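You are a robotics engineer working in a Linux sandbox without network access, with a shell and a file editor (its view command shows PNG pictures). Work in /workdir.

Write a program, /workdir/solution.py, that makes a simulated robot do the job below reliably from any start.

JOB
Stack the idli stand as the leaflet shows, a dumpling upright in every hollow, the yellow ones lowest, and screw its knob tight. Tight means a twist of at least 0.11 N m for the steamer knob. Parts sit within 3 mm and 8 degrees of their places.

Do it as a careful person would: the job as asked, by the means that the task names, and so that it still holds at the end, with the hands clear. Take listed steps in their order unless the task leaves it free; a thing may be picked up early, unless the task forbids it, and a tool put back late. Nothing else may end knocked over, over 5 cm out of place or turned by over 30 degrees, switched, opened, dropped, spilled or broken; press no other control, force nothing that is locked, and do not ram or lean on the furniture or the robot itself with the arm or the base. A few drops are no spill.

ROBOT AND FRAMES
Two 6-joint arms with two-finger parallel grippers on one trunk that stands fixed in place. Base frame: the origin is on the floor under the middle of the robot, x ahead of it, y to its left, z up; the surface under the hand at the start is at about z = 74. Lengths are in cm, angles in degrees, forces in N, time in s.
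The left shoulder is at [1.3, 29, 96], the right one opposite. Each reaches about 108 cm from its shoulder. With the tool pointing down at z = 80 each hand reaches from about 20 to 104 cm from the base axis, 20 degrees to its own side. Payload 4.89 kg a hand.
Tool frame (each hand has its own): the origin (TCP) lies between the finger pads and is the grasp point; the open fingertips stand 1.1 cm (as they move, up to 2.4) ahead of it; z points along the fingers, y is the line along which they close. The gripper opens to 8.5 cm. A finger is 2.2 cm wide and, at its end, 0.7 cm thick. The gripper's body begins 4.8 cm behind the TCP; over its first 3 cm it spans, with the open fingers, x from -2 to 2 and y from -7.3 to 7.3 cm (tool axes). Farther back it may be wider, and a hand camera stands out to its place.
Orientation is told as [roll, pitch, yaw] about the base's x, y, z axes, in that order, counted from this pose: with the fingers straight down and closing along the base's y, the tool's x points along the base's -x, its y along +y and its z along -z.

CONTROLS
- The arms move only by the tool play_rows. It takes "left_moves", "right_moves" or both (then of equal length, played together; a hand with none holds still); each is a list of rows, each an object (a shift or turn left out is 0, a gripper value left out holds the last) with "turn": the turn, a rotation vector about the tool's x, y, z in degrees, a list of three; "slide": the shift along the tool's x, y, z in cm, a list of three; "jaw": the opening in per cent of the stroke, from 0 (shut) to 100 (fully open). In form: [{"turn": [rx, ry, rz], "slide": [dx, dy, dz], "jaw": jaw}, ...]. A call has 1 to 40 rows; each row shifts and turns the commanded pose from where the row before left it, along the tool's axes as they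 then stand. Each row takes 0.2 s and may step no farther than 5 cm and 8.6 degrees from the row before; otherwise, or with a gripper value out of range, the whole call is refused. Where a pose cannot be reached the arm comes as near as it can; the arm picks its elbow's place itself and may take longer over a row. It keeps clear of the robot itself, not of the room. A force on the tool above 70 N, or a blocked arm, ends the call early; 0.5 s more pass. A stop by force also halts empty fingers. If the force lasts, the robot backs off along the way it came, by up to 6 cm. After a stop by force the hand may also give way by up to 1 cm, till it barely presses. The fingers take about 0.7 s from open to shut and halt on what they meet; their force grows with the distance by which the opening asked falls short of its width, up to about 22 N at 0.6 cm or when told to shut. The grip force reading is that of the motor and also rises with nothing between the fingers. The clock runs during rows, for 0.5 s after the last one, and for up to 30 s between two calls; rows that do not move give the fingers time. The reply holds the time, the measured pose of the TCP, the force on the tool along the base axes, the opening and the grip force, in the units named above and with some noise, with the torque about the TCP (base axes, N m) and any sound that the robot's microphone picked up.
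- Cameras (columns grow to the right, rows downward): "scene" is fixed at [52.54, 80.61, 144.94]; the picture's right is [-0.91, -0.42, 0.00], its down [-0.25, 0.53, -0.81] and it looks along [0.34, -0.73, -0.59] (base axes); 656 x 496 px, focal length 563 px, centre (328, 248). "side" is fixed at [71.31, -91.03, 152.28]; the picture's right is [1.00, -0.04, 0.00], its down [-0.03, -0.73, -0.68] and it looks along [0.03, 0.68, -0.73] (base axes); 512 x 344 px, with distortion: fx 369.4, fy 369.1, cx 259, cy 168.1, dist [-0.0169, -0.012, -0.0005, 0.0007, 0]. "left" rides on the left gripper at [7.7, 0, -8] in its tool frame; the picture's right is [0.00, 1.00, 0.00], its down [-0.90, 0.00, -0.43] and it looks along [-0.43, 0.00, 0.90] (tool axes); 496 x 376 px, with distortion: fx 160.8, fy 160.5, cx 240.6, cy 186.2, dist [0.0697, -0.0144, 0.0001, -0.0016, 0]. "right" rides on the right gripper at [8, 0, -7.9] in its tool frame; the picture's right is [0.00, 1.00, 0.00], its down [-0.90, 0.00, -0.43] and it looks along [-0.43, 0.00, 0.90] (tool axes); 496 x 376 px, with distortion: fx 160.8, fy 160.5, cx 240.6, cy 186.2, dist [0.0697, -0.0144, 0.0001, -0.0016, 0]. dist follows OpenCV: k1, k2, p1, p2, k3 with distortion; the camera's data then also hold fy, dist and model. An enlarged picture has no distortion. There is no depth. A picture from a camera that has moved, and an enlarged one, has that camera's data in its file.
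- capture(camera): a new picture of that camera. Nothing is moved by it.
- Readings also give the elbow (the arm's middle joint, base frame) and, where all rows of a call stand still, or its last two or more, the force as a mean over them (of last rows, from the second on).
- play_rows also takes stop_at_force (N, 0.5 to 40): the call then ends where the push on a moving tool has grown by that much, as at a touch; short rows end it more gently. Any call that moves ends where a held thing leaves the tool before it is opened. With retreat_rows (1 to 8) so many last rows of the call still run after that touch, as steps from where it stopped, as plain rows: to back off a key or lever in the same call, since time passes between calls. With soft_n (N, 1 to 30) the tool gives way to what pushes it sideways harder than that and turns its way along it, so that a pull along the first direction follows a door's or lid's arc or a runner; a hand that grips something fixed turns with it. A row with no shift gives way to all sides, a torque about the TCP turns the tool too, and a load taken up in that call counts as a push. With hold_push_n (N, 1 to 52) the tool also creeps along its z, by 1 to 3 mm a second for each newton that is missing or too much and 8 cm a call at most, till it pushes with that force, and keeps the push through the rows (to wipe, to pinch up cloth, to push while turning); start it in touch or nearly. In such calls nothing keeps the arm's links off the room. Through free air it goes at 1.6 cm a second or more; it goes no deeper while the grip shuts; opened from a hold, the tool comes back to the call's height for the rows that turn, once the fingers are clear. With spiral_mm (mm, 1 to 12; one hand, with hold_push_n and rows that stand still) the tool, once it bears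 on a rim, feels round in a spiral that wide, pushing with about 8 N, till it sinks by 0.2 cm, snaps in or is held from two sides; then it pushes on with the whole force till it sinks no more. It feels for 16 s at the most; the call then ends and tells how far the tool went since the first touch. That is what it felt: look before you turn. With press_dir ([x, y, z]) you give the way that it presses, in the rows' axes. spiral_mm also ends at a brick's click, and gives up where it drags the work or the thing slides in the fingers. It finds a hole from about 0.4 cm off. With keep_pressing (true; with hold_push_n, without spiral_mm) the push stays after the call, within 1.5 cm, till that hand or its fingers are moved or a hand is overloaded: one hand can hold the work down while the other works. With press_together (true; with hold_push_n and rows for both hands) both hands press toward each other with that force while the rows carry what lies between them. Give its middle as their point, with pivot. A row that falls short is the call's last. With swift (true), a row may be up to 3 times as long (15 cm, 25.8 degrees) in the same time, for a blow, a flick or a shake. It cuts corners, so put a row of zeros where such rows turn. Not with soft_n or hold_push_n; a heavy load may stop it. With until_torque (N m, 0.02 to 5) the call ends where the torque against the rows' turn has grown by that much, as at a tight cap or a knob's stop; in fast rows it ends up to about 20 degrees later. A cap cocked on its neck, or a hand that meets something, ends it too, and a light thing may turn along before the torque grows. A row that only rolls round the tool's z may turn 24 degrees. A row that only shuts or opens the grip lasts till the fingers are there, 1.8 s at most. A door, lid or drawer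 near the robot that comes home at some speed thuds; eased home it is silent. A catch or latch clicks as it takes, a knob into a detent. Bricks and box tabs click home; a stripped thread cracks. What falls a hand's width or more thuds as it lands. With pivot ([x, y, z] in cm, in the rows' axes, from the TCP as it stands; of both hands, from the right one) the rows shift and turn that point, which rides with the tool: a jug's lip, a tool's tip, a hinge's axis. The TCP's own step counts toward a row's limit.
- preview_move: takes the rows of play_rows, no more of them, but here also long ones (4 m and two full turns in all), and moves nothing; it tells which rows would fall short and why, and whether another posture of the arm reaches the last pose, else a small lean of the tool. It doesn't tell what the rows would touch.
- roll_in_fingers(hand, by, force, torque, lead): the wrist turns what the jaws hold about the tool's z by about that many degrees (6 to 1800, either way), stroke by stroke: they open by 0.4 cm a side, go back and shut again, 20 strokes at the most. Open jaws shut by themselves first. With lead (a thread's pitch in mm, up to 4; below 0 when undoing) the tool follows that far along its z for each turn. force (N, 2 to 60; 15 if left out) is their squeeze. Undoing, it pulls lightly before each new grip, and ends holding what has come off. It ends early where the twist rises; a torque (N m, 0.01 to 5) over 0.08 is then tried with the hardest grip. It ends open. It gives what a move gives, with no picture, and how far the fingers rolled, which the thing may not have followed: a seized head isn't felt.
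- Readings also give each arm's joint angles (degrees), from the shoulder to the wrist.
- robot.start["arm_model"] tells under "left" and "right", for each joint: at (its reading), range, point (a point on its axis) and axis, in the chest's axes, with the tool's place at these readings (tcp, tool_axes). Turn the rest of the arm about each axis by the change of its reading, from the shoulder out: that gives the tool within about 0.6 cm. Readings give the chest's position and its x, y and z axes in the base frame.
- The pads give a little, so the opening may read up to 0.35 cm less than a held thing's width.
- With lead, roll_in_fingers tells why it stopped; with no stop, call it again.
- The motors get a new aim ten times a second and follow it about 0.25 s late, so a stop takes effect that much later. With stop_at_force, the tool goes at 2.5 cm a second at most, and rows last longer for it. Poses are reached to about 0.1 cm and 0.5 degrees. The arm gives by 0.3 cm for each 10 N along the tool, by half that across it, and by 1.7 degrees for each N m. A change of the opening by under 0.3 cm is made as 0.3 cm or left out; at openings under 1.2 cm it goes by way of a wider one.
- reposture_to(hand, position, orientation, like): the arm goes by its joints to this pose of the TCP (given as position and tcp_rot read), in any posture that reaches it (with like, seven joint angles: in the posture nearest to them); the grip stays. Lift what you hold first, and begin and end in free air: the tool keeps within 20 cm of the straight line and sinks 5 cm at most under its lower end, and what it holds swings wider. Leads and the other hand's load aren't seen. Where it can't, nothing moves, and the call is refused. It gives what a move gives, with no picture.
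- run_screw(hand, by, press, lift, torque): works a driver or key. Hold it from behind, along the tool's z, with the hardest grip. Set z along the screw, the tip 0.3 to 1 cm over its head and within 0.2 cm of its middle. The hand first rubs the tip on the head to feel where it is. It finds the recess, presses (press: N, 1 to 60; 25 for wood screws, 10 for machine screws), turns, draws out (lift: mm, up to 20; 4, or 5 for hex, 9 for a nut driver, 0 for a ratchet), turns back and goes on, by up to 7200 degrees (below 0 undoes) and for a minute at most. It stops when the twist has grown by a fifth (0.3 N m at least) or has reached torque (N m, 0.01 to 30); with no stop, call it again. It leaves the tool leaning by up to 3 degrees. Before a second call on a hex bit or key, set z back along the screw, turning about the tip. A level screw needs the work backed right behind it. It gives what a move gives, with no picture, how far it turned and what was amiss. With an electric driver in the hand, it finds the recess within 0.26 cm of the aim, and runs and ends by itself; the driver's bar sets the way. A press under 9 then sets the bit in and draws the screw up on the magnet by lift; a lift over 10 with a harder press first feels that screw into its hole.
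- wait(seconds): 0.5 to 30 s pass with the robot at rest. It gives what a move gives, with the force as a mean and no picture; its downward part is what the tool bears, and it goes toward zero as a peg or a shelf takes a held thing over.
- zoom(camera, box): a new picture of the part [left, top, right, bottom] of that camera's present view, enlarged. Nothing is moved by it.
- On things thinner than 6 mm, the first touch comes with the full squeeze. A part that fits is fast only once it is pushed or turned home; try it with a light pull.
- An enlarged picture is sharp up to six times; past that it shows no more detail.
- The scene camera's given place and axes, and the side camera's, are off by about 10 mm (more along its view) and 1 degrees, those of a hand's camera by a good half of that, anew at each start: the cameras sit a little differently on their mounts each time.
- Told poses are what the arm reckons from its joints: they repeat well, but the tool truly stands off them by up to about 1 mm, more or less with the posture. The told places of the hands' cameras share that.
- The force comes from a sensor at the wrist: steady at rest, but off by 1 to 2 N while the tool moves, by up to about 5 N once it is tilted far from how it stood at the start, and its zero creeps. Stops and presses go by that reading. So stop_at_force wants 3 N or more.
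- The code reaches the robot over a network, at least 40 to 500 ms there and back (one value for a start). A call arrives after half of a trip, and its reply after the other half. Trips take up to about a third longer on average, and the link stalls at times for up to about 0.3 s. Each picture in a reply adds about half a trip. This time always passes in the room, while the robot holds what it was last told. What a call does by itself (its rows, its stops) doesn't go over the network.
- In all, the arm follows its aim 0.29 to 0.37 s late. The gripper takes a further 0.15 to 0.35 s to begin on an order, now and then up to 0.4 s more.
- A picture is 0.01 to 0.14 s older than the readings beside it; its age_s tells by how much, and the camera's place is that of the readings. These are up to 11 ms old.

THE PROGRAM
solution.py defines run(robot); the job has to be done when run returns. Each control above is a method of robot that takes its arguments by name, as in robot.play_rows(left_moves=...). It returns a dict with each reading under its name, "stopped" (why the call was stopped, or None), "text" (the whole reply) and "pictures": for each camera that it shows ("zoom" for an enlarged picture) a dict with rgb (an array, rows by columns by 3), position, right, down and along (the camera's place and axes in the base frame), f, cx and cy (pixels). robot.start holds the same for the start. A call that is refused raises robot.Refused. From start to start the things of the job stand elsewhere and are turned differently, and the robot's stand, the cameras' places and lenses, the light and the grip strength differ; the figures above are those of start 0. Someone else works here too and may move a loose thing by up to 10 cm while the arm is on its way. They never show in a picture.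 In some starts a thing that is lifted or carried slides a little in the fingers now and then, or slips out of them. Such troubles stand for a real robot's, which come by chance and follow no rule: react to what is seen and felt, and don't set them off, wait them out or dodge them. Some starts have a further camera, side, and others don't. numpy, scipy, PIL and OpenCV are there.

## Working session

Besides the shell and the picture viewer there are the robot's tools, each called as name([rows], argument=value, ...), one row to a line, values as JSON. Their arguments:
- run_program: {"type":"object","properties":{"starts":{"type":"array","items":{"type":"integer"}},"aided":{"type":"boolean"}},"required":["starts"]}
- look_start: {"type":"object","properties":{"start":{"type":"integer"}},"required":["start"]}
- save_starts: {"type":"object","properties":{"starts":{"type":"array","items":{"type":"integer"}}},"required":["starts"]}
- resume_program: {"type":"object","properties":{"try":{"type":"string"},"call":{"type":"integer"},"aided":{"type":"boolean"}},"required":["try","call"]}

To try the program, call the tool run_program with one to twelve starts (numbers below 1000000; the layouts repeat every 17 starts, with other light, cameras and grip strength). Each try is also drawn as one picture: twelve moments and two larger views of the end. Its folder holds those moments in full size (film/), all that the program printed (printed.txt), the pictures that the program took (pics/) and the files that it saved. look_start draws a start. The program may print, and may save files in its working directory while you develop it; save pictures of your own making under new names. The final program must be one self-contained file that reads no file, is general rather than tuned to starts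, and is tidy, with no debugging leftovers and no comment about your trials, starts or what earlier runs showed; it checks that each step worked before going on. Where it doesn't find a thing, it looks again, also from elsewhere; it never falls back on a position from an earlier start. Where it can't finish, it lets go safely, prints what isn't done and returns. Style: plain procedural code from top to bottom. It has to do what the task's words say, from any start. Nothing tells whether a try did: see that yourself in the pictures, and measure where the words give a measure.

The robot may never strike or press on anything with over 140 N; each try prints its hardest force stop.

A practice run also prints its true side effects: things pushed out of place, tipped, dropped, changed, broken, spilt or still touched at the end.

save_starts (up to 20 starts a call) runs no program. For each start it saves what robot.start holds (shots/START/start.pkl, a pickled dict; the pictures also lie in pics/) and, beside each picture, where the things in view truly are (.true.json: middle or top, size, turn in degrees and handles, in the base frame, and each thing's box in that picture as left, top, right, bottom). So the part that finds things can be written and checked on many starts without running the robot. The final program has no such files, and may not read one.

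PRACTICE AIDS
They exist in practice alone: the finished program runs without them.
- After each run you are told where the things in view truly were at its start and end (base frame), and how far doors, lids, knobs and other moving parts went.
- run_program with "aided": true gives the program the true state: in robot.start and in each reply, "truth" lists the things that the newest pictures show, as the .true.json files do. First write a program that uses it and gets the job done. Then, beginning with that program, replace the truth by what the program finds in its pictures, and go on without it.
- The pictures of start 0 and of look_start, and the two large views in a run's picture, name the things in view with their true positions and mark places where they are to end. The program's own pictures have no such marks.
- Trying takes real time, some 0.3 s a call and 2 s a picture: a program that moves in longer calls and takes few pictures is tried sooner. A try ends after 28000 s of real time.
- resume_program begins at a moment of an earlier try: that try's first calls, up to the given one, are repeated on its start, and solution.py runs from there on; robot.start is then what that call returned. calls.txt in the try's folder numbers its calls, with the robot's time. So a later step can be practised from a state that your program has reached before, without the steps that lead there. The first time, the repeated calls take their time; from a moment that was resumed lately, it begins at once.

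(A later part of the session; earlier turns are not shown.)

```bash
cd /workdir; sed -n 201,403p src/70_handling.py; cat src/75_stand.py
```

```text
    height = max(base + depth_below(kind, axis), 0.0 if axis is UP else middle[2] - S["table"])
    return axis, onto_plane(views[0], project(views[0], middles[0]), at_height(middle, height))


def examine(hand, thing):
    """Notes a small thing's shape, its middle and the way its axis points."""
    kind, views = thing["kind"], [top_view(hand, thing)]
    if kind in DUMPLINGS:
        views += side_views(hand, thing, 2, 0.38 if kind == "round" else 0.6)
        axis, middle = dumpling_pose(views, kind, thing["at"])
        thing.update(shape=kind, axis=axis, at=middle)
        return
    views += side_views(hand, thing, 1, 0.8)
    score, shape, axis, middle = best_rest(views, thing["at"])
    if score < 0.45:
        raise Failed("a part is not where it was seen")
    thing.update(kind=kind_of(shape), shape=shape, axis=axis, at=middle)


def sight(hand, shape, middle, axis):
    """The middle of a thing that the hand is about to grip, as its camera sees it from there."""
    view = look(hand, middle, 3.4)
    seen, score = silhouette(view, shape, middle, axis, 0.9)
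    if abs(unit(seen - view["camera"][:3, 3])[2]) > 0.7:
        seen = onto_plane(view, project(view, seen), middle)
    trace(view, "sight", shape, seen - middle, score)
    if score < 0.35:
        raise Failed("a thing is no longer where it was seen")
    return seen


def squeeze(hand, shape):
    """Shuts the fingers on a thing. A dumpling is only just held, a trifle more firmly each time that it has slid out."""
    if shape in DUMPLINGS:
        opening = SOFT_GRIP - np.interp(S["slid"], (0, 2, 4, 5, 8), (0.0, 0.03, 0.03, 0.1, 0.16))
        set_jaw(hand, opening + 0.33)
        set_jaw(hand, opening)
        note(hand, S["robot"].wait(seconds=0.5))
    else:
        set_jaw(hand, 0.0)
    trace(None, "squeeze", S["slid"], opening_of(hand), reading(hand, "grasp_force"))


def fullness(view, shape, middle):
    """How much of a circle that fits into a dumpling has the dough's colour, where that is most near a place."""
    rgb, valid, grid = flatten(view, facing(view, middle), 2.6, 0.05)
    ticks = np.arange(-1.5, 1.51, 0.05)
    circle = (np.abs(np.hypot(ticks, ticks[:, None]) - 1.42) < 0.05).astype(np.float32)
    dough, seen = (cv2.filter2D(mask.astype(np.float32), -1, circle / circle.sum())
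                   for mask in (valid & hues(rgb)["yellow" if shape == "round" else "grey"], valid))
    return (dough / np.maximum(seen, 0.5))[np.linalg.norm(grid, axis=-1) < 0.9].max()


def dumpling_in_hand(hand):
    """Whether the camera shows a dumpling between the fingers. Notes where it lies there, and how it looks."""
    held, tool = S["held"][hand], pose_of(hand)
    middle, axis = apply(tool, held["point"]), tool[:3, :3] @ held["axis"]
    view = look(hand, middle, 3.4)
    there = fullness(view, held["shape"], middle) > (0.95 if held["shape"] == "round" else 0.83)
    if "edges" in held and held["shape"] == "pointed":
        seen, score = match_edges(view, facing(view, middle), held["edges"], 0.9, 0.04)
        there = there and score > 0.17 + 0.15 * np.linalg.norm(seen - middle)
    else:
        seen, score = silhouette(view, held["shape"], middle, axis, 0.9)
    trace(view, "held dumpling", middle, (seen - middle) @ tool[:3, :3], score, fullness(view, held["shape"], middle), there, opening_of(hand))
    if not there:
        S["slid"] += 1
        return False
    edges, grid = edge_field(view, facing(view, seen), 2.0, 0.04)
    held.update(point=apply(np.linalg.inv(tool), seen), edges=edges * (np.linalg.norm(grid, axis=-1) < 1.95))
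    return True


def holds(hand):
    """Whether a hand still has what it took."""
    shape = S["held"][hand]["shape"]
    if shape in DUMPLINGS:
        return dumpling_in_hand(hand)
    least, most = (0.15, 1.0) if shape == "plate" else np.add(WIDTH[shape], (-0.5, 0.4))
    return least < opening_of(hand) < most and reading(hand, "grasp_force") > 1.0


def check_grip(hand):
    if not holds(hand):
        raise Failed("the %s hand does not hold its part" % hand)


def grasp(hand, thing):
    """Shuts the fingers, which stand round a small thing, and notes how they hold it."""
    shape, tool = thing["shape"], pose_of(hand)
    _, pitch, yaw = angles_of(hand, tool)
    point, axis = apply(np.linalg.inv(tool), thing["at"]) * [1, 0, 1], tool[:3, :3].T @ thing["axis"]
    S["held"][hand] = {"shape": shape, "kind": thing["kind"], "point": point, "axis": axis,
                       "pitch": pitch - np.degrees(np.arctan2(thing["axis"] @ heading(yaw), thing["axis"][2]))}
    sideways = unit(np.cross(axis, (0, 1, 0)))
    S["load"][hand] = point + np.array([radius * np.array(way) + (up - WAIST[shape]) * axis for radius, up in np.vstack(PROFILES[shape])
                                        for way in ((0, 1, 0), (0, -1, 0), sideways, -sideways)])
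    drop_from_list(thing)
    squeeze(hand, shape)


def take(hand, thing, pose):
    """Picks up an examined thing at a pose of the tool."""
    travel(hand, shifted(pose, 3.5 * UP), opening=WIDTH[thing["shape"]] + 1.7)
    seen = sight(hand, thing["shape"], thing["at"], thing["axis"])
    pose, thing["at"] = shifted(pose, seen - thing["at"]), seen
    move(hand, [shifted(pose, 2.5 * UP)])
    touch_free(hand, pose)
    grasp(hand, thing)
    out = heading(bearing(seen - S["foot"]["at"])) * np.clip(12.5 - span(seen, S["foot"]["at"]), 0, 1.5) * bool(S["tiers"])
    move(hand, [shifted(pose, out + 0.7 * UP), shifted(pose, out + 5.0 * UP)], 1.2)
    check_grip(hand)


def carry(hand, goal, step=2.0):
    """Brings a held thing to a pose, no higher over the things on the way than it has to go."""
    def clear(pose):
        load = apply(pose, S["load"][hand])
        below = min(gaps(load).min(), board_gap(load).min(), load[:, 2].min() - S["table"] - 1.0)
        return min(below, clearance(hand, pose, opening_of(hand))) > 1.0

    start, needs = S["aim"][hand], []
    poses = [start] + glide(hand, start, goal, 2.0)
    for pose in poses:
        heights = np.arange(min(start[2, 3], goal[2, 3]), S["table"] + TRAVEL_HEIGHT + 1)
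        needs.append(next((z for z in heights if clear(drawn_in(hand, shifted(pose, (z - pose[2, 3]) * UP)))), heights[-1]))
    needs[0], needs[-1] = start[2, 3], min(needs[-1], goal[2, 3])
    way = [drawn_in(hand, shifted(pose, (z - pose[2, 3]) * UP)) for pose, z in zip(poses, ndimage.maximum_filter1d(needs, 3))]
    trace(None, "carry", (np.array(needs) - S["table"]).round().astype(int))
    move(hand, way + [goal], step + 0.3)


def let_go(hand, opening, back):
    """Opens the fingers and draws them back by a shift."""
    set_jaw(hand, opening)
    S["held"].pop(hand, None)
    S["load"][hand] = np.zeros((0, 3))
    move(hand, [shifted(S["aim"][hand], back)], 1.5)


def put_down(hand, spots):
    """Sets a held small thing down on one of some bare places, as upright as the wrist allows."""
    held = S["held"][hand]
    shape, opening = held["shape"], WIDTH[held["shape"]] + 1.2
    for pitch in sorted(np.append(PITCHES, np.clip(held["pitch"], PITCHES[0], PITCHES[-1])), key=lambda p: abs(p - held["pitch"])):
        axis = tool_pose((0, 0, 0), 0, pitch, 0)[:3, :3] @ held["axis"]
        for spot in spots[:12:3] + spots[12::max(1, len(spots) // 8)]:
            middle = spot + (depth_below(shape, axis) + 0.15) * UP
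            pose = best_pose(hand, all_round(middle, pitch, held["point"]), opening, None, enough=0.5)
            if pose is not None:
                carry(hand, shifted(pose, 2 * UP))
                follow(hand, [pose], 0.5, stop_at_force=3.5)
                let_go(hand, opening, 5 * UP)
                S["things"].append({"kind": held["kind"], "at": at_height(spot, 1.7)})
                trace(look(hand, middle, 4), "put down", pitch, tilt_of(axis), spot)
                return S["things"][-1]
    raise Failed("there is no room to put a thing down")


def any_grip(thing):
    """A hand and a pose to take a thing, from which the wrist can turn it as nearly upright as may be."""
    shape, axis, choices = thing["shape"], thing["axis"], []
    point, ground = np.array(GRIP_POINT[shape]) * [0, 0, 1], thing["at"][2] - depth_below(shape, axis)
    for yaw, pitch in itertools.product(bearing(axis) + np.arange(0, 360, 10), PITCHES):
        side = abs(axis @ heading(yaw + 90))
        last = pitch - np.degrees(np.arctan2(axis @ heading(yaw), axis[2]))
        if side < 0.45:
            beyond = max(0, last - PITCHES[-1], PITCHES[0] - last)
            pose = tool_pose(thing["at"], 0, pitch, yaw, point)
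            pose = shifted(pose, max(0.0, ground + 0.1 - apply(pose, hand_points(WIDTH[shape]))[:, 2].min()) * UP)
            choices.append((beyond + 150 * side + (abs(pitch - 25) + abs(last - 25)) / 20, pose))
    for _, pose in sorted(choices, key=lambda choice: choice[0]):
        for hand in hands_for(thing["at"]):
            if room_for(hand, pose, WIDTH[shape] + 1.7, thing) > 0.4:
                return hand, pose
    thing["stuck"] = True
    raise Failed("there is no room to grip a %s" % NAMES[shape])


def rehouse(thing):
    """Moves an examined thing to a bare and handy place, and stands it up as far as one turn of the wrist goes."""
    hand, pose = any_grip(thing)
    take(hand, thing, pose)
    return put_down(hand, free_spots(hand, 5.0) or free_spots(hand, 3.0))


def fetch(shape, pitches, goal, skip):
    """Picks up a thing standing upright, with a hand that can bring it to a goal. Returns that hand."""
    for _ in range(10):
        thing, hand = find(shape)
        examine(hand, thing)
        upright = tilt_of(thing["axis"]) < UPRIGHT
        if upright and thing["shape"] != shape:
            thing["misses"] = 0
            continue
        for hand, pitch in itertools.product(hands_for(thing["at"]), pitches) if upright else ():
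            pose = best_pose(hand, all_round(thing["at"], pitch, GRIP_POINT[shape]), WIDTH[shape] + 1.7, thing)
            ends = all_round(goal + WAIST[shape] * UP, pitch, GRIP_POINT[shape])
            if pose is not None and best_pose(hand, ends, WIDTH[shape] + 0.4, skip, least=-0.5 if skip == "rod" else 0.05) is not None:
                take(hand, thing, pose)
                return hand
        rehouse(thing)["misses"] = -1
    raise Failed("no %s could be picked up" % NAMES[shape])


# ---------------------------------------------------------------- the stand

def see_stand(hand):
    """Whether a hand's camera sees the stand where it was known to be. Notes where it is."""
    radius, height = (PLATE_RADIUS, S["tiers"][-1]["deck"] + RIM_HEIGHT) if S["tiers"] else (FOOT_RADIUS, 0.2)
    rim = at_height(S["foot"]["at"], height)
    for reach, cell in ((1.5, 0.06), (12.0, 0.1)):
        view = look(hand, rim, radius + reach)
        place, score = rings(view, frame(rim), [radius], reach, cell)
        trace(view, "stand", place - rim, score)
        if score > 0.4:
            S["foot"]["at"] = place
            return span(place, rim) < 1.5
    return False


def see_tip(hand):
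    """The rod's tip as a hand's camera sees it from where it is."""
    tip = at_height(S["foot"]["at"], ROD_HEIGHT)
    view = look(hand, tip, 1.0)
    place, score = rings(view, frame(tip), [TIP_RADIUS, ROD_RADIUS], 0.3, 0.0125)
    trace(view, "tip", place - tip, score)
    return place if score > 0.3 else tip


def over_stand(hand, height=ROD_HEIGHT + 22, other_poses=()):
    """Takes a hand's camera over the rod, clear of the other arm at some poses, and notes where the stand is."""
    for _ in range(3):
        foot = S["foot"]["at"]
        away = heading(bearing(foot - other_poses[0][:3, 3])) if other_poses else np.zeros(3)
        for off in (3, 5, 7, 9, 12):
            pose = viewpoint(hand, at_height(foot, ROD_HEIGHT - 4), at_height(foot + off * away, height), 6, other_poses=other_poses)
            if pose is not None:
                break
        else:
            raise Failed("the %s hand cannot look down on the stand" % hand)
        trace(None, "over", off)
        travel(hand, pose, opening=STROKE, beside=bool(other_poses))
        if see_stand(hand):
            return
    raise Failed("the stand was not found")


def knob_stretch(hand, place):
    """How far an arm has to stretch to hold the knob over a stand at a place."""
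    return posture(hand, tool_pose(at_height(place, ROD_HEIGHT + 5), 0, 0, 0))[0]


def handy(place, margin=0.8):
    """Whether one hand reaches the knob, and both reach the plates, on a stand at a place."""
    rims = [knob_stretch(hand, place + PLATE_RADIUS * heading(bearing(S["shoulder"][hand] - place))) + 1 for hand in HANDS]
    return max(min(knob_stretch(hand, place) for hand in HANDS), *rims) < FULL_REACH - margin


def crowding(place):
    """The loose things that would be in the way of a stand at a place."""
    reach = {"plate": 2 * PLATE_RADIUS + 0.3, "spacer": PLATE_RADIUS + 1.3}
    return [thing for thing in S["things"]
            if thing is not S["foot"] and span(thing["at"], place) < reach.get(thing["kind"], PLATE_RADIUS + 1.8)]


def hemmed_in(thing, place):
    """Whether a full stand at a place would leave no room to grip a small thing."""
    shape, now = thing["kind"] if thing["kind"] in WIDTH else "short", dict(S)
    probe, foot = {"shape": shape, "at": at_height(thing["at"], WAIST[shape])}, {"kind": "foot", "at": place}
    S.pop("board", None)
    S.update(foot=foot, things=[foot], tiers=[{"deck": TOP_DECK, "yaw": 0.0, "filled": [0, 1, 2, 3]}])
    free = any(room_for(hand, pose, WIDTH[shape] + 1.7, probe) > 0.7 for pitch in (LEAN, 50, 20, 0)
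               for hand in hands_for(probe["at"]) for pose in all_round(probe["at"], pitch, GRIP_POINT[shape]))
    S.update(now)
    return not free


def in_the_way(place):
    """The small things that have to be moved before plates are stacked at a place."""
    close = crowding(place)
    return [thing for thing in S["things"] if thing["kind"] not in ("foot", "plate") and (
        any(thing is other for other in close) or (span(thing["at"], place) < 24 and hemmed_in(thing, place)))]


def stuck_at(place):
    """The things that could not be gripped and lie close to a stand at a place."""
    return [thing for thing in S["things"] if thing.get("stuck") and (
        span(thing["at"], place) < PLATE_RADIUS + 7 or (span(thing["at"], place) < 24 and hemmed_in(thing, place)))]


def home_for_stand():
    """The place nearest to the stand where it is in reach and has room."""
    foot, choices = S["foot"]["at"], []
    for shift in itertools.product(np.arange(-20.0, 8), np.arange(-16.0, 17), [0.0]):
        place = at_height(foot + shift, 0.2)
        rim = place + (FOOT_RADIUS + 0.5) * np.array([heading(a) for a in range(0, 360, 15)])
        if handy(place, 1.6) and board_gap(rim).min() > -0.5 and charted(S["top"], rim).all() and leaflet_gap(rim).min() > 3:
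            near = {id(thing): thing["kind"] for a in (0, 90, 180, 270) for thing in crowding(place + 0.7 * heading(a))}
            choices.append((span(place, foot) + sum(60 if kind == "plate" else 6 for kind in near.values()), place))
    for _, place in sorted(choices, key=lambda choice: choice[0]):
        if not stuck_at(place) and all((place - foot)[:2] @ (thing["at"] - foot)[:2] <= 0 for thing in stuck_at(foot)):
            return place
    raise Failed("there is no place in reach for the stand")


def move_stand(place):
    """Takes the stand by its rod and carries it low over the table to a place."""
    hand, point, height = hands_for(S["foot"]["at"])[0], (0, 0, 1.5), max(10, S["stack"] + 2.45)
    if height > ROD_HEIGHT:
        raise Failed("too little of the rod is left to move the stand by")
    over_stand(hand)
    grip = at_height(see_tip(hand), height)
    shift = at_height(place, height) - grip
    poses = [pose for pose in all_round(grip, LEAN, point) if reachable(hand, shifted(pose, shift))]
    pose = best_pose(hand, poses, 3.0, "rod", least=0.1)
    if pose is None:
        raise Failed("there is no room to grip the rod")
    travel(hand, raised(pose), opening=3.0)
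    if not see_stand(hand) or span(S["foot"]["at"], grip) > 0.6:
        raise Failed("the stand has moved")
    touch_free(hand, pose)
    set_jaw(hand, 0.0)
    try:
        move(hand, [shifted(pose, 0.5 * UP), shifted(pose, shift + 0.5 * UP)], 0.6)
        follow(hand, [shifted(pose, shift)], 0.25, stop_at_force=5.0)
    finally:
        S["foot"]["at"] = apply(pose_of(hand), point)
        let_go(hand, 3.0, 8 * UP)


def settle_stand():
    """Sees to it that the stand is in reach of both hands and that it and the loose things leave each other room."""
    for _ in range(14):
        over_stand(hands_for(S["foot"]["at"])[0])
        stays = handy(S["foot"]["at"]) and not stuck_at(S["foot"]["at"])
        S["home"] = S["foot"]["at"] if stays else home_for_stand()
        near = in_the_way(S["home"])
        trace(None, "settle", S["foot"]["at"], S["home"], [(t["kind"], t["at"]) for t in near])
        if near:
            hand = hands_for(near[0]["at"])[0]
            scan(hand, near[0]["at"])
            if any(near[0] is thing for thing in in_the_way(S["home"])):
                examine(hand, near[0])
                rehouse(near[0])
        elif stays:
            return
        else:
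            move_stand(S["home"])
    raise Failed("no room could be made for the stand")


# ---------------------------------------------------------------- spacers

def thread_spacer(shape):
    """Threads a spacer on the rod and lets it down on the stack."""
    height, above = SPACER_HEIGHT[shape], SPACER_HEIGHT[shape] - WAIST[shape]
    low = max(S["stack"] + WAIST[shape] + 0.3, ROD_HEIGHT - 9.3)
    hand = fetch(shape, (LEAN, 50), at_height(S["foot"]["at"], low - WAIST[shape]), "rod")
    held = S["held"][hand]
    for _ in range(3):
        end = best_pose(hand, all_round(at_height(S["foot"]["at"], low), held["pitch"], held["point"]), 3.0, "rod", least=-0.5)
        if end is None:
            raise Failed("there is no room to put the spacer on the rod")
        hover = shifted(end, (ROD_HEIGHT + WAIST[shape] + 1.5 - low) * UP)
        carry(hand, shifted(hover, 2.6 * heading(bearing(-hover[:3, 2]))))
        check_grip(hand)
        if see_stand(hand):
            break
    else:
        raise Failed("the stand was not found")
    tip, top = see_tip(hand), apply(pose_of(hand), held["point"]) + above * UP
    view = look(hand, top, 1.6)
    found = [spacer_top(view, onto_plane(view, project(view, top), top - sunk * UP), 0.5) for sunk in np.arange(0, 1.3, 0.3)]
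    trace(view, "spacer held", np.array([f[1] for f in found]), found[0][0] - top)
    top, score = max(found, key=lambda pair: pair[1])
    check_grip(hand)
    if score < 0.3:
        raise Failed("the spacer is not seen in the hand")
    hover = shifted(S["aim"][hand], tip - top + (height + 0.5) * UP)
    move(hand, [shifted(hover, 0.7 * UP), hover], 1.5)
    save_quiet(look(hand, tip, 1.5), "hover")
    if follow(hand, [shifted(hover, -1.7 * UP)], 0.3, stop_at_force=4.0):
        note(hand, S["robot"].play_rows(**{hand + "_moves": [{}, {}]}, hold_push_n=6, spiral_mm=4,
                                        press_dir=(-S["aim"][hand][2, :3]).tolist()))
        trace(None, "spiral", S["reply"]["text"][:300])
        if pose_of(hand)[2, 3] > hover[2, 3] - 1.0:
            raise Failed("the spacer did not go on the rod")
    follow(hand, [shifted(S["aim"][hand], (end[2, 3] - S["aim"][hand][2, 3]) * UP)], 1.0, stop_at_force=6.0)
    let_go(hand, 3.0, -3.5 * S["aim"][hand][:3, 2])


def spacer_is_on(shape):
    """Whether a spacer lies on the stack, seen at a slant. Notes the stack's new height."""
    hand = hands_for(S["foot"]["at"])[0]
    over_stand(hand)
    top, middle = (at_height(S["foot"]["at"], S["stack"] + height) for height in (SPACER_HEIGHT[shape], WAIST[shape]))
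    eye = at_height(top + 16 * heading(bearing(S["shoulder"][hand] - top)), ROD_HEIGHT + 20)
    view = go_and_see(hand, top, eye, 3.5, pitches=(0, 20, -15))
    if view is None:
        raise Failed("the stand cannot be seen from the side")
    scores = rings(view, frame(top), [SPACER_RADIUS - 0.02], 0.3, 0.02)[1], silhouette(view, shape, middle, UP, 0.3)[1]
    trace(view, "spacer on", scores)
    if np.mean(scores) < 0.3:
        return False
    S["stack"] += SPACER_HEIGHT[shape]
    return True
```

```bash
cd /workdir; cat src/80_rims.py
```

```text
# ---------------------------------------------------------------- plates

def rim_pose(middle, way, side, lean):
    """The pose that grips a level plate's rim at a bearing from its middle, the camera to one side or the other."""
    grip = middle + (PLATE_RADIUS - 0.125) * heading(way) + RIM_GRIP_HEIGHT * UP
    return tool_pose(grip, -side * lean, 0, way - 90 * side, (0, 0, fingertip(0.5) - 0.58))


def strain(hand, pose):
    """How hard a pose is for an arm; infinite if it is out of reach."""
    stretch, twist, _, _ = posture(hand, pose)
    return 6 * max(0, stretch - 75) + max(0, abs(twist) - 140) if reachable(hand, pose) else np.inf


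def stack_yaw(tiers):
    """The yaw that some stacked plates have in common."""
    return tiers[0]["yaw"] + np.mean([wrap(tier["yaw"] - tiers[0]["yaw"], 90) for tier in tiers])


def rim_grips(hand, plate, thing):
    """The pose to take a plate and the plate's yaw on the stand, such that there is room at both ends. Or None.

    A gripped plate may settle at any lean to the fingers, so the stand has to be in reach for the least and the most.
    """
    low, high = (at_height(S["foot"]["at"], height) for height in (S["stack"] + DECK_THICKNESS, ROD_HEIGHT + 2.5))
    yaw, home, choices = bearing(plate[:3, 0]), bearing(S["shoulder"][hand] - low), []
    finals = stack_yaw(S["tiers"]) + np.arange(0, 360, 90) if S["tiers"] else yaw + np.arange(0, 360, 30)
    for side, final, corner in itertools.product((1, -1), finals, np.arange(0, 360, 22.5)):
        if abs(wrap(final + corner - home)) < 80:
            pose = rim_pose(plate[:3, 3], yaw + corner, side, RIM_LEAN)
            cost = strain(hand, pose) + max(strain(hand, rim_pose(high, final + corner, side, lean)) for lean in (3, 29))
            cost += abs(wrap(final + corner - home)) / 2 + abs(wrap(final - yaw)) / 4
            choices += [(cost, pose, side, final, corner)] if cost < np.inf else []
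    for enough in (0.8, 0.3):
        for _, pose, side, final, corner in sorted(choices, key=lambda choice: choice[0]):
            ends = [rim_pose(low, final + corner, side, lean) for lean in (3, 29)]
            if min(clearance(hand, end, 2.0, "rod") for end in ends) > 0.3 and room_for(hand, pose, 2.0, thing) > enough:
                return pose, final
    return None


def take_plate():
    """Picks up a plate by its rim. Returns the hand and the plate's yaw on the stand."""
    thing, _ = find("plate")
    for hand in sorted(HANDS, key=lambda hand: span(S["shoulder"][hand], thing["at"]) - (10 if hand == "left" else 0)):
        middle = at_height(thing["at"], DECK_HEIGHT)
        view = go_and_see(hand, middle, at_height(middle, 34), PLATE_RADIUS + 1)
        plate = view and plate_pose(view, frame(middle), 2.0)
        if plate is None:
            continue
        plate = frame(onto_plane(view, project(view, plate[:3, 3]), middle), bearing(plate[:3, 0]) * UP)
        grip = rim_grips(hand, plate, thing)
        trace(view, "plate", plate[:3, 3], bearing(plate[:3, 0]), grip and grip[1])
        if grip is not None:
            break
    else:
        raise Failed("a plate cannot be gripped")
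    pose, yaw = grip
    travel(hand, pose @ frame((0, 0, -3.0)), opening=2.0)
    view = look(hand, plate[:3, 3], PLATE_RADIUS)
    seen = plate_pose(view, plate, 0.8, turns=[-3, 0, 3])
    trace(view, "before grip", None if seen is None else seen[:3, 3] - plate[:3, 3])
    if seen is None:
        raise Failed("the plate has moved")
    touch_free(hand, shifted(pose, seen[:3, 3] - plate[:3, 3]))
    set_jaw(hand, 0.0)
    S["held"][hand] = {"shape": "plate", "pose": np.linalg.inv(pose_of(hand)) @ seen, "from": seen}
    drop_from_list(thing)
    lift(hand, 3.5, 1.0)
    plate_in_hand(hand)
    return hand, yaw


def plate_in_hand(hand):
    """Sees anew how the held plate lies in the fingers, and returns its pose."""
    check_grip(hand)
    held, tips = S["held"][hand]["pose"], np.array([0, 0, fingertip(0.5)])
    view = look(hand, apply(pose_of(hand), held[:3, 3]), PLATE_RADIUS)
    for rolls, turns in (([0], [0]), (range(-12, 13, 3), range(-9, 10, 3))):
        seen, score = track_plate(view, [view["tool"] @ frame(tips, (hinge, roll, 0)) @ frame(-tips) @ held @ frame(turn=turn * UP)
                                         for hinge in range(-30, 31, 2) for roll in rolls for turn in turns])
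        trace(view, "in hand", score, turn_of(np.linalg.inv(view["tool"] @ held) @ seen), opening_of(hand), reading(hand, "grasp_force"))
        if score > 0.48:
            S["held"][hand]["pose"] = held = np.linalg.inv(view["tool"]) @ seen
            S["load"][hand] = apply(held, [PLATE_RADIUS * ring / 6 * heading(way) - DECK_HEIGHT * UP
                                           for ring in range(1, 7) for way in range(0, 360, 60 // ring)])
            return seen
    raise Failed("the plate is not seen in the hand")


def holding(hand, place, yaw):
    """The pose of the tool that has the held plate level at a place."""
    return frame(place, yaw * UP) @ np.linalg.inv(S["held"][hand]["pose"])


def put_plate_back(hand):
    """Lays the held plate down where it was taken from."""
    plate = S["held"][hand]["from"]
    carry(hand, holding(hand, plate[:3, 3] + 3 * UP, bearing(plate[:3, 0])), 1.7)
    plate_in_hand(hand)
    follow(hand, [holding(hand, plate[:3, 3], bearing(plate[:3, 0]))], 0.5, stop_at_force=6.0)
    let_go(hand, 2.0, -3.5 * S["aim"][hand][:3, 2])


def centre_plate(hand, tip, yaw):
    """Brings the held plate's hole over the rod's tip, as the other hand's camera sees both."""
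    hover = tip + 1.0 * UP
    carry(hand, holding(hand, hover + 2 * UP, yaw), 1.7)
    plate_in_hand(hand)
    move(hand, [holding(hand, hover, yaw)], 1.0)
    for _ in range(4):
        plate = pose_of(hand) @ S["held"][hand]["pose"]
        view = look(other_hand(hand), plate[:3, 3], PLATE_RADIUS - 1)
        shifts = itertools.product(np.arange(-0.6, 0.7, 0.15), np.arange(-0.6, 0.7, 0.15), [0])
        seen, score = track_plate(view, [shifted(plate, shift) for shift in shifts], 0.05)
        hole = onto_plane(view, project(view, seen[:3, 3]), plate[:3, 3])
        trace(view, "watch", score, hole - tip, seen[2, 3] - plate[2, 3], turn_of(np.linalg.inv(plate) @ seen))
        if score < 0.4:
            raise Failed("the plate is not seen over the rod")
        if span(hole, tip) < 0.04:
            return
        move(hand, [shifted(S["aim"][hand], (tip - hole) * [1, 1, 0])])


def thread_plate():
    """Threads a plate on the rod while the other hand watches from above, and lets it down on the stack."""
    hand, yaw = take_plate()
    for _ in range(4):
        hover = holding(hand, at_height(S["foot"]["at"], ROD_HEIGHT + 2.5), yaw)
        over_stand(other_hand(hand), ROD_HEIGHT + 27, [hover, raised(hover), S["aim"][hand]])
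        if span(holding(hand, S["foot"]["at"], yaw)[:3, 3], hover[:3, 3]) > 1.5:
            park(other_hand(hand))
            continue
        tip = see_tip(other_hand(hand))
        centre_plate(hand, tip, yaw)
        stopped = follow(hand, [shifted(S["aim"][hand], -2.7 * UP)], 0.3, stop_at_force=4.0)
        if not stopped and plate_in_hand(hand)[2, 3] < tip[2] - 0.9:
            break
        lift(hand, 4.0, 1.0)
        carry(hand, shifted(hover, 13 * heading(bearing(hover[:3, 3] - tip))), 1.7)
    else:
        raise Failed("the plate did not go on the rod")
    park(other_hand(hand))
    deck = at_height(plate_in_hand(hand)[:3, 3], S["stack"] + DECK_THICKNESS + 0.05)
    follow(hand, [holding(hand, deck + 2.5 * UP, yaw), holding(hand, deck, yaw)], 0.5, stop_at_force=6.0)
    trace(None, "plate down", plate_in_hand(hand)[:3, 3] - deck)
    let_go(hand, 2.0, -3.5 * S["aim"][hand][:3, 2])


def top_plate(view, deck, yaws):
    """The pose of the plate that lies on the stand at a height, or None."""
    middle = at_height(S["foot"]["at"], deck)
    shifts = list(itertools.product((-0.25, 0, 0.25), (-0.25, 0, 0.25), [0]))
    seen, score = track_plate(view, [frame(middle + shift, yaw * UP) for yaw in yaws for shift in shifts], 0.1, 70)
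    trace(view, "top plate", score, seen[:3, 3] - middle, bearing(seen[:3, 0]), tilt_of(seen[:3, 2]))
    if score < min(0.33 + 0.25 * np.linalg.norm(seen[:3, 3] - middle), 0.5) or abs(seen[2, 3] - middle[2]) > 1.0:
        return None
    return shifted(seen, onto_plane(view, project(view, seen[:3, 3]), middle) - seen[:3, 3])


def plate_is_on():
    """Whether a new plate lies on the stack. Notes it as a tier."""
    hand, deck = hands_for(S["foot"]["at"])[0], S["stack"] + DECK_THICKNESS
    middle = at_height(S["foot"]["at"], deck)
    view = go_and_see(hand, middle, at_height(middle, ROD_HEIGHT + 22), PLATE_RADIUS + 1)
    plate = view and top_plate(view, deck, range(0, 90, 2))
    if plate is None:
        return False
    S["tiers"].append({"deck": deck, "yaw": bearing(plate[:3, 0]), "filled": [], "askew": []})
    S["stack"] = deck
    return True


# ---------------------------------------------------------------- dumplings

def see_top_plate(hand):
    """A picture of the top plate from where the hand is, and that plate's pose."""
    tier = S["tiers"][-1]
    for turns in (range(-6, 7, 2), range(-44, 45, 2)):
        view = look(hand, at_height(S["foot"]["at"], tier["deck"]), PLATE_RADIUS)
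        plate = top_plate(view, tier["deck"], tier["yaw"] + np.array(turns))
        if plate is not None:
            tier["yaw"], S["foot"]["at"] = bearing(plate[:3, 0]), plate[:3, 3]
            return view, plate
        see_stand(hand)
    raise Failed("the plate on the stand is not seen")


def seat(plate, index, shape):
    """Where the middle of a dumpling lies that sits in a hollow of a plate."""
    return apply(plate, HOLLOW_OFFSET * heading(45 + 90 * index) + (WAIST[shape] - HOLLOW_DEPTH) * UP)


def release_in_hollow(hand, index):
    """Lowers the held dumpling from above into a hollow, lets it go and draws the hand up."""
    held = S["held"][hand]
    _, plate = see_top_plate(hand)
    check_grip(hand)
    pose = shifted(S["aim"][hand], seat(plate, index, held["shape"]) + RELEASE_HEIGHT * UP - apply(pose_of(hand), held["point"]))
    move(hand, [shifted(pose, 1.5 * UP)], 1.5)
    if not follow(hand, [pose], 0.4, stop_at_force=3.5):
        follow(hand, [pose])
    let_go(hand, SOFT_GRIP + 0.45, 3.5 * UP)
    move(hand, [shifted(S["aim"][hand], 3 * UP)], opening=STROKE)


def camera_over(point, radius):
    """The hand whose camera looks down on a point of the stand. One goes there if none is."""
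    for hand in HANDS:
        if span((pose_of(hand) @ mount_of(hand))[:3, 3], point) < 2 and in_sight(hand, pose_of(hand), point, radius):
            return hand
    for hand in hands_for(point):
        pose = viewpoint(hand, point, at_height(point, ROD_HEIGHT + 13 + 1.5 * radius), radius)
        if pose is not None:
            travel(hand, pose, opening=STROKE)
            return hand
    raise Failed("no hand can look down on the stand")


def in_hollow(hand, kind, index):
    """The upright dumpling that a hand's camera sees in a hollow from where it is, and how far off the middle. Or None."""
    middle = seat(see_top_plate(hand)[1], index, kind)
    view = look(hand, middle, 3.6)
    seen, score = silhouette(view, kind, middle, UP, 0.8)
    seen = onto_plane(view, project(view, seen), middle)
    if kind == "round":
        upright = score > 0.55 and sample(hues(view["rgb"])["yellow"].astype(np.uint8), project(view, seen)[None, None]).all()
    else:
        star = pleats(view, seen + TIP_OVER_WAIST * UP, 0.3)[1]
        upright = score > 0.35 and star > 0.17
        trace(None, "star", star)
    trace(view, "set", middle, seen - middle, score, upright)
    return ({"kind": kind, "shape": kind, "axis": UP, "at": seen}, span(seen, middle)) if upright else None


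def lift_off_plate(thing, way):
    """Takes a dumpling from the top plate, with a finger on either side of a way if there is room. Returns the hand."""
    opening = SOFT_GRIP + 0.55
    for askew, pitch, hand in itertools.product((0.1, 0.35, 0.7, 1.1), (LEAN, 50), hands_for(thing["at"])):
        poses = all_round(thing["at"] + RELEASE_HEIGHT * UP, pitch, GRIP_POINT[thing["shape"]], way)
        pose = best_pose(hand, [pose for pose in poses if abs(pose[:3, 1] @ heading(way)) < askew], opening, "hollow", least=0.0)
        if pose is not None:
            break
    else:
        raise Failed("there is no room to grip a dumpling on the plate")
    travel(hand, shifted(pose, 3.5 * UP), opening=opening)
    seen = sight(hand, thing["shape"], thing["at"], thing["axis"])
    pose, thing["at"] = shifted(pose, seen - thing["at"]), seen
    move(hand, [shifted(pose, 2 * UP)])
    if follow(hand, [pose], 0.3, stop_at_force=3.0):
        lift(hand, 0.1)
    grasp(hand, thing)
    S["held"][hand]["pitch"] = pitch
    check_grip(hand)
    lift(hand, 4.5, 1.5)
    return hand


def any_lie(view, kind, middle, reach, step, known):
    """The best fit of a dumpling that lies anyhow near a point, away from known places: score, middle, axis."""
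    for place in known:
        ring = place + 2.3 * np.array([heading(a) for a in range(0, 360, 20)])
        cv2.fillConvexPoly(view["free"], project(view, ring).astype(np.int32), 0)
    score, seen, axis = max(((*silhouette(view, kind, middle, axis, reach, 0.06)[::-1], axis) for axis in [UP] + tilted_axes(step)),
                            key=lambda fit: fit[0])
    return score, onto_plane(view, project(view, seen), middle), axis


def stray_on_plate(kind):
    """A dumpling that lies on the top plate and is not noted as set, or None."""
    tier = S["tiers"][-1]
    middle = at_height(S["foot"]["at"], tier["deck"] + 0.5)
    hand = camera_over(middle, PLATE_RADIUS)
    view, plate = see_top_plate(hand)
    known = [seat(plate, index, kind) for index in tier["filled"] + tier["askew"]]
    for _ in range(4):
        place = any_lie(view, kind, plate[:3, 3] + 0.5 * UP, PLATE_RADIUS - 1.5, 20, known)[1]
        rise = np.clip(0.6 * (min(span(place, hollow(index)) for index in range(4)) - 0.9), 0, HOLLOW_DEPTH)
        place = onto_plane(view, project(view, place), place + rise * UP)
        close = look(hand, place, 3.6)
        score, place, axis = any_lie(close, kind, place, 0.6, 8, known)
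        trace(close, "stray", score, apply(np.linalg.inv(plate), place), tilt_of(axis), bearing(axis), fullness(close, kind, place))
        if score > 0.55 and fullness(close, kind, place) > 0.9:
            return {"kind": kind, "shape": kind, "axis": axis, "at": place - 0.3 * UP}
        known.append(place)
    return None


def clear_plate(kind):
    """If the table holds fewer dumplings than are left to set, takes those that lie astray off the top plate."""
    tier = S["tiers"][-1]
    wanted = 4 * LAYERS[len(S["tiers"]) - 1:].count(kind) - len(tier["filled"] + tier["askew"])
    for _ in range(6 if len(listed(kind)) < wanted else 0):
        thing = stray_on_plate(kind)
        if thing is None:
            return
        hand = lift_off_plate(thing, bearing(thing["axis"]))
        check_grip(hand)
        put_down(hand, free_spots(hand, 5.0) or free_spots(hand, 3.0))


def set_dumpling(kind, index):
    """Fetches a dumpling and sets it into a hollow of the top plate."""
    hand = fetch(kind, (LEAN, 50), hollow(index), "hollow")
    held, place = S["held"][hand], hollow(index) + (WAIST[kind] + RELEASE_HEIGHT) * UP
    pose = best_pose(hand, all_round(place, held["pitch"], held["point"]), SOFT_GRIP + 0.45, "hollow", least=-0.15)
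    if pose is None:
        raise Failed("there is no room to set a dumpling into its hollow")
    carry(hand, shifted(pose, 4 * UP))
    release_in_hollow(hand, index)


def centre_dumpling(kind, index):
    """Makes sure that a dumpling sits upright in a hollow, and sets it anew while it is off the middle."""
    for allowed in (0.22, 0.24, 0.26, 0.28, np.inf):
        found = in_hollow(camera_over(hollow(index), 3.6), kind, index)
        if found is None:
            raise Failed("a dumpling does not sit upright in its hollow")
        if found[1] < allowed:
            return
        release_in_hollow(lift_off_plate(found[0], bearing(found[0]["at"] - hollow(index))), index)


def fill_plate(kind):
    """Centres the dumplings that sit askew in the top plate, and sets one into each empty hollow."""
    tier = S["tiers"][-1]
    if S["attempt"]:
        clear_plate(kind)
    for index in sorted((0, 2, 1, 3), key=lambda index: index not in tier["askew"]):
        if index not in tier["filled"]:
            if index not in tier["askew"]:
                set_dumpling(kind, index)
            centre_dumpling(kind, index)
            tier["filled"].append(index)
            S["slid"] = 0
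            checkpoint("d%dp%d" % (len(tier["filled"]), len(S["tiers"])))


def plate_is_full(kind):
    """Whether a dumpling sits upright in the middle of each hollow of the top plate. Notes where one does or sits askew."""
    tier, centred, askew = S["tiers"][-1], [], []
    for index in (3, 0, 1, 2):
        found = in_hollow(camera_over(hollow(index), 3.6), kind, index)
        if found is not None:
            (centred if found[1] < (0.35 if index in tier["filled"] else 0.25) else askew).append(index)
    tier.update(filled=centred, askew=askew)
    return len(centred) == 4


# ---------------------------------------------------------------- the knob

def push(hand, force, rows=({},) * 5, **options):
    """Plays rows while the tool pushes ahead with a force."""
    note(hand, S["robot"].play_rows(**{hand + "_moves": list(rows)}, hold_push_n=force, **options))


def feel_down(hand, pose):
    """Lowers the held knob from a pose till it bears on something. Returns the tool's height there."""
    move(hand, [shifted(S["aim"][hand], UP * max(0.0, pose[2, 3] + 0.3 - S["aim"][hand][2, 3])), shifted(pose, 0.3 * UP)], 1.5)
    move(hand, [pose])
    follow(hand, [shifted(pose, -1.5 * UP)], 0.15, stop_at_force=3.5)
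    push(hand, 5)
    trace(None, "feel", pose_of(hand)[:3, 3] - pose[:3, 3], reading(hand, "force"))
    return pose_of(hand)[2, 3]


def roll_knob(hand, by):
    """Rolls the knob along its thread. True if it has become hard to turn."""
    stopped = note(hand, S["robot"].roll_in_fingers(hand=hand, by=by, force=20, torque=0.15, lead=LEAD * np.sign(by)))
    trace(None, "roll", S["reply"]["text"].split("fingers rolled")[-1].replace("\n", " "), pose_of(hand)[:3, 3])
    return stopped


def start_knob():
    """Sets the knob on the rod, makes sure that it sinks over the tip, and gives it its first turns."""
    hand = fetch("knob", (0,), at_height(S["foot"]["at"], ROD_HEIGHT - 3), "rod")
    point = S["held"][hand]["point"]
    for _ in range(3):
        poses = all_round(at_height(S["foot"]["at"], ROD_HEIGHT + WAIST["knob"] + 1.5), 0, point + [3.5, 0, 0])
        carry(hand, min(poses, key=lambda pose: strain(hand, pose) + strain(hand, pose @ frame((3.5, 0, 0))) + abs(posture(hand, pose)[1]) / 9))
        check_grip(hand)
        if see_stand(hand):
            break
    else:
        raise Failed("the stand was not found")
    tip, middle = see_tip(hand), apply(pose_of(hand), point)
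    view = look(hand, middle, 3.0)
    seen, score = silhouette(view, "knob", middle, UP, 0.8)
    trace(view, "held knob", (seen - middle) @ pose_of(hand)[:3, :3], score, point)
    if score < 0.3 or np.linalg.norm(seen - middle) > 0.35:
        raise Failed("the knob does not sit straight in the fingers")
    pose = shifted(S["aim"][hand], tip + (WAIST["knob"] + 0.5) * UP - middle)
    on_tip = feel_down(hand, pose @ frame((0, 0.6, 0)))
    if feel_down(hand, pose) > on_tip - 0.15:
        push(hand, 8, spiral_mm=3)
        trace(None, "spiral", pose_of(hand)[:3, 3] - pose[:3, 3], reading(hand, "force"))
        if pose_of(hand)[2, 3] > on_tip - 0.15:
            raise Failed("the knob did not go on the rod")
    roll_knob(hand, 600)
    let_go(hand, WIDTH["knob"] + 1.7, 3.5 * UP)


def knob_height():
    """How far the knob stands above the top spacer, seen at a slant. None if it is not on the rod."""
    hand = hands_for(S["foot"]["at"])[0]
    middle = at_height(S["foot"]["at"], S["stack"] + WAIST["knob"])
    eye = middle + 20 * heading(bearing(S["shoulder"][hand] - middle)) + 18 * UP
    if go_and_see(hand, middle, eye, PLATE_RADIUS, pitches=(-15, -30, 0)) is None:
        raise Failed("the knob cannot be seen from the side")
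    middle = at_height(see_top_plate(hand)[1][:3, 3], S["stack"] + WAIST["knob"])
    view = look(hand, middle, 3.4)
    seen, score = silhouette(view, "knob", middle + 0.3 * UP, UP, 0.7)
    seen = onto_plane(view, project(view, seen), middle, heading(bearing(eye - middle)))
    trace(view, "knob height", seen - middle, score)
    return seen[2] - middle[2] if score > 0.45 else None


def knob_is_on():
    return knob_height() is not None


def tighten_knob():
    """Screws the knob down. For the last twist the hand presses on it, so that the stand does not turn along."""
    hand = min(HANDS, key=lambda hand: knob_stretch(hand, S["foot"]["at"]))
    over_stand(hand)
    middle = at_height(S["foot"]["at"], S["stack"] + 0.4 + WAIST["knob"])
    pose = min(all_round(middle, 0, GRIP_POINT["knob"]), key=lambda pose: abs(posture(hand, pose)[1]))
    travel(hand, shifted(pose, 2.5 * UP), opening=WIDTH["knob"] + 1.7)
    view = look(hand, middle, 3.4)
    seen, score = silhouette(view, "knob", middle, UP, 0.9)
    trace(view, "knob there", (seen - middle) @ pose[:3, :3], score)
    if score < 0.35 or np.linalg.norm(seen - middle) > 0.6:
        raise Failed("the knob is not on the rod")
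    touch_free(hand, pose)
    if S["attempt"]:
        roll_knob(hand, -270)
    S["twist"] = 0.0
    if any(roll_knob(hand, 900) for _ in range(4)):
        if posture(hand, pose_of(hand))[1] < -40:
            move(hand, [S["aim"][hand] @ frame(turn=-90 * UP)])
        rest = reading(hand, "torque")[2]
        set_jaw(hand, 0.0)
        if abs(opening_of(hand) - WIDTH["knob"]) > 0.5:
            let_go(hand, WIDTH["knob"] + 1.7, 4 * UP)
            raise Failed("the fingers missed the knob")
        push(hand, 12)
        for _ in range(10):
            push(hand, 12, [{"turn": [0, 0, 2.5]}] * 3)
            S["twist"] = reading(hand, "torque")[2] - rest
            trace(None, "twist", S["twist"], rest, reading(hand, "force"))
            if S["twist"] > FINAL_TWIST:
                break
    let_go(hand, WIDTH["knob"] + 1.7, 4 * UP)


def knob_is_tight():
    height = knob_height() if S.get("twist", 0.0) > FINAL_TWIST else None
    return height is not None and height < 0.35
```

```bash
cd /workdir; cat src/95_main.py; cat dev/dbg.py; cat dev/strip.py; cat dev/sub.py; cat dev/sum.sh
```

```text
# ---------------------------------------------------------------- the job

def empty_hands():
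    """Puts down on the table what the hands hold."""
    for hand in HANDS:
        note(hand, S["robot"].wait(seconds=0.5))
    for hand, held in list(S["held"].items()):
        if held["shape"] not in DUMPLINGS and not holds(hand):
            trace(look(hand, pose_of(hand)[:3, 3], 30), "lost")
            let_go(hand, opening_of(hand) + 1.0, 3 * UP)
            continue
        park(other_hand(hand))
        if held["shape"] == "plate":
            put_plate_back(hand)
        else:
            put_down(hand, free_spots(hand, 5.0) or free_spots(hand, 3.0))


def see_to(name, step, check, *arguments):
    """Does a step and checks it. If it did not work, looks the table over and goes at it again. True once it is done."""
    S["slid"] = 0
    for S["attempt"] in range(12):
        try:
            if S["attempt"]:
                empty_hands()
                if "foot" in S:
                    take_stock(survey_views())
                    trace(None, "stock", [(t["kind"][:2], t["at"][:2].round().astype(int).tolist()) for t in S["things"]])
                if check is not None and check(*arguments):
                    return True
                if "foot" in S and stuck_at(S["foot"]["at"]):
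                    settle_stand()
            step(*arguments)
            if check is None or check(*arguments):
                return True
            raise Failed("it is not as it should be")
        except (S["robot"].Refused, *TROUBLES) as trouble:
            print("%s: %s" % (name, trouble))
            trace(None, "FAILED", name, trouble, "" if isinstance(trouble, Failed) else "EXC " + __import__("traceback").format_exc()[-900:])
    return False


def leaflet_steps():
    """The steps of the job in their order, each with its name, its check and what both are told."""
    steps = [("finding the parts", get_bearings, None), ("room for the stand", settle_stand, None),
             ("spacer 1", thread_spacer, spacer_is_on, "short"), ("room for the plates", settle_stand, None)]
    for tier, kind in enumerate(LAYERS, 1):
        steps += [("plate %d" % tier, thread_plate, plate_is_on), ("dumplings of plate %d" % tier, fill_plate, plate_is_full, kind),
                  ("spacer %d" % (tier + 1), thread_spacer, spacer_is_on, "long" if tier < len(LAYERS) else "short")]
    return steps + [("knob", start_knob, knob_is_on), ("tightening", tighten_knob, knob_is_tight)]


def run(robot):
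    set_up(robot)
    steps = leaflet_steps()
    while steps and see_to(*steps[0]):
        steps.pop(0)
    try:
        empty_hands()
        for hand in HANDS:
            park(hand)
    except (robot.Refused, *TROUBLES) as trouble:
        print("clearing the hands: %s" % trouble)
    if steps:
        print("Not done: " + ", ".join(step[0] for step in steps))


import pickle, time, os
np.set_printoptions(precision=2,suppress=True,linewidth=200,legacy='1.25')
D={'n':0,'calls':0,'log':None}
def save(view,name,**kw):
    if view is None: return
    v={k:x for k,x in view.items() if k not in('rgb','free','raw')}; v.update(kw); v['white']=S['white'][view['hand']].copy()
    v['png']=cv2.imencode('.png',view['raw'][:,:,::-1])[1]
    pickle.dump(v,open(name+'.pkl','wb'))
def fmt(a):
    if isinstance(a,(float,np.floating)): return '%.2f'%a
    if isinstance(a,tuple): return ' '.join(fmt(x) for x in a)
    return str(a)
def trace(view,name,*args):
    D['n']+=1
    save(view,'v%03d_%s'%(D['n'],name.replace(' ','_')),args=args)
    if D['log'] is None: D['log']=open('log.txt','w')
    D['log'].write('%d c%d t%.0f %s %s\n'%(D['n'],D['calls'],S['reply'].get('time_s',0),name,fmt(args))); D['log'].flush()
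def save_quiet(view,name,*args):
    D['n']+=1; save(view,'v%03d_%s'%(D['n'],name.replace(' ','_')),args=args)
class Counting:
    def __init__(s,r): s.r=r; s.start=r.start; s.Refused=r.Refused
    def __getattr__(s,n):
        f=getattr(s.r,n)
        def g(**k):
            D['calls']+=1; r=f(**k)
            if 'truth' in r: D['truth']=r['truth']
            if r.get('stopped') or 'sound' in r.get('text','').lower(): trace(None,'REPLY',n,str(r.get('stopped'))[:70],[l for l in r['text'].split('\n') if 'sound' in l.lower()],[(r.get(h+'_opening'),r.get(h+'_grasp_force'),r.get(h+'_force')) for h in HANDS])
            return r
        return g
def checkpoint(name):
    st={k:v for k,v in S.items() if k not in('robot','reply') and not isinstance(k,tuple)}
    st['lens']={h:{k:(v if k!='rgb' else v[:,:,:1]*0) for k,v in S['robot'].start['pictures'][h].items()} for h in HANDS}
    pickle.dump((st,D['calls']),open('state_%s.pkl'%name,'wb')); trace(None,'CHECKPOINT',name)
def restore(robot,path):
    st,calls=pickle.load(open(path,'rb')); S.clear(); S.update(st); S.setdefault('held',{}); S['robot']=Counting(robot); D['calls']=calls
    S['robot'].start=dict(robot.start,pictures=st['lens']); S['reply']=S['robot'].wait(seconds=0.5)
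def drift(hand):
    off=np.linalg.inv(S["aim"][hand])@pose_of(hand)
    if D.get('dl') is None: D['dl']=open('drift.txt','w')
    import sys; fr=sys._getframe(2); names=[]
    while fr and len(names)<3: names.append(fr.f_code.co_name); fr=fr.f_back
    D['dl'].write('%d %s %.2f %.2f %s %s\n'%(D['calls'],hand,np.linalg.norm(off[:3,3]),np.linalg.norm(turn_of(off)),off[:3,3],' '.join(names))); D['dl'].flush()
import ast,glob,sys
src=''.join(open(f).read() for f in sorted(glob.glob('/workdir/src/*.py')))
DBG={'trace','save_quiet','drift','checkpoint'}
isdbg=lambda n: isinstance(n,ast.Expr) and isinstance(n.value,ast.Call) and getattr(n.value.func,'id','') in DBG
drop=set()
for n in ast.walk(ast.parse(src)):
    if isdbg(n) or (isinstance(n,ast.For) and all(isdbg(b) for b in n.body)): drop|=set(range(n.lineno,n.end_lineno+1))
out=''.join(l for i,l in enumerate(src.splitlines(True),1) if i not in drop)
tree=ast.parse(out)
open(sys.argv[1] if len(sys.argv)>1 else '/workdir/solution.py','w').write(out)
import builtins
top={t.id for n in tree.body if isinstance(n,ast.Assign) for x in n.targets for t in ast.walk(x) if isinstance(t,ast.Name)}|{n.name for n in tree.body if isinstance(n,(ast.FunctionDef,ast.ClassDef))}
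imp={(a.asname or a.name) for n in tree.body if isinstance(n,(ast.Import,ast.ImportFrom)) for a in n.names}
used={n.id for n in ast.walk(tree) if isinstance(n,ast.Name) and isinstance(n.ctx,ast.Load)}
print('unused top:',sorted((top|imp)-used-{'run'}))
for f in tree.body:
    if isinstance(f,ast.FunctionDef):
        st={n.id for n in ast.walk(f) if isinstance(n,ast.Name) and isinstance(n.ctx,ast.Store)}|{a.arg for n in ast.walk(f) if isinstance(n,ast.arguments) for a in n.args+n.kwonlyargs+[x for x in (n.vararg,n.kwarg) if x]}|{n.name for n in ast.walk(f) if isinstance(n,(ast.FunctionDef,ast.ExceptHandler)) and n is not f and n.name}
        ld={n.id for n in ast.walk(f) if isinstance(n,ast.Name) and isinstance(n.ctx,ast.Load)}
        if st-ld-{'_'}: print('unused in',f.name,sorted(st-ld-{'_'}))
        if ld-st-top-imp-set(dir(builtins)): print('UNDEFINED in',f.name,sorted(ld-st-top-imp-set(dir(builtins))))
        if st&top: print('shadows in',f.name,sorted(st&top))
print(len(out.splitlines()),'lines; long:',[i for i,l in enumerate(out.splitlines(),1) if len(l)>130])
def sub(f,a,b,n=1):
    import glob
    f=glob.glob('/workdir/src/%s*'%f)[0]
    s=open(f).read(); assert s.count(a)>=1,(f,a); assert n==0 or s.count(a)==n,(f,a,s.count(a)); open(f,'w').write(s.replace(a,b))
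def redef(f,name,text):
    import glob,re
    f=glob.glob('/workdir/src/%s*'%f)[0]; s=open(f).read()
    m=re.search(r'^def %s\(.*?(?=^\S|\Z)'%name,s.replace('\ndef %s('%name,'\ndef %s('%name),re.S|re.M) 
    start=s.index('def %s('%name) if s.startswith('def %s('%name) else s.index('\ndef %s('%name)+1
    m=re.search(r'\n\n\n(?=\S)',s[start:]); end=start+m.start()+1 if m else len(s)
    if text: s=s[:start]+text.strip('\n')+'\n'+s[end:]
    else: s=s[:start-2]+s[end:]
    open(f,'w').write(s)
#!/bin/bash
# usage: sum.sh RUNPREFIX
for d in /workdir/runs/$1_*; do echo "== $(basename $d) last: $(grep CHECKPOINT $d/log.txt | tail -1 | cut -d' ' -f2,3,5)"; grep FAILED $d/log.txt | cut -c1-170 | sed 's/FAILED //'; done
```

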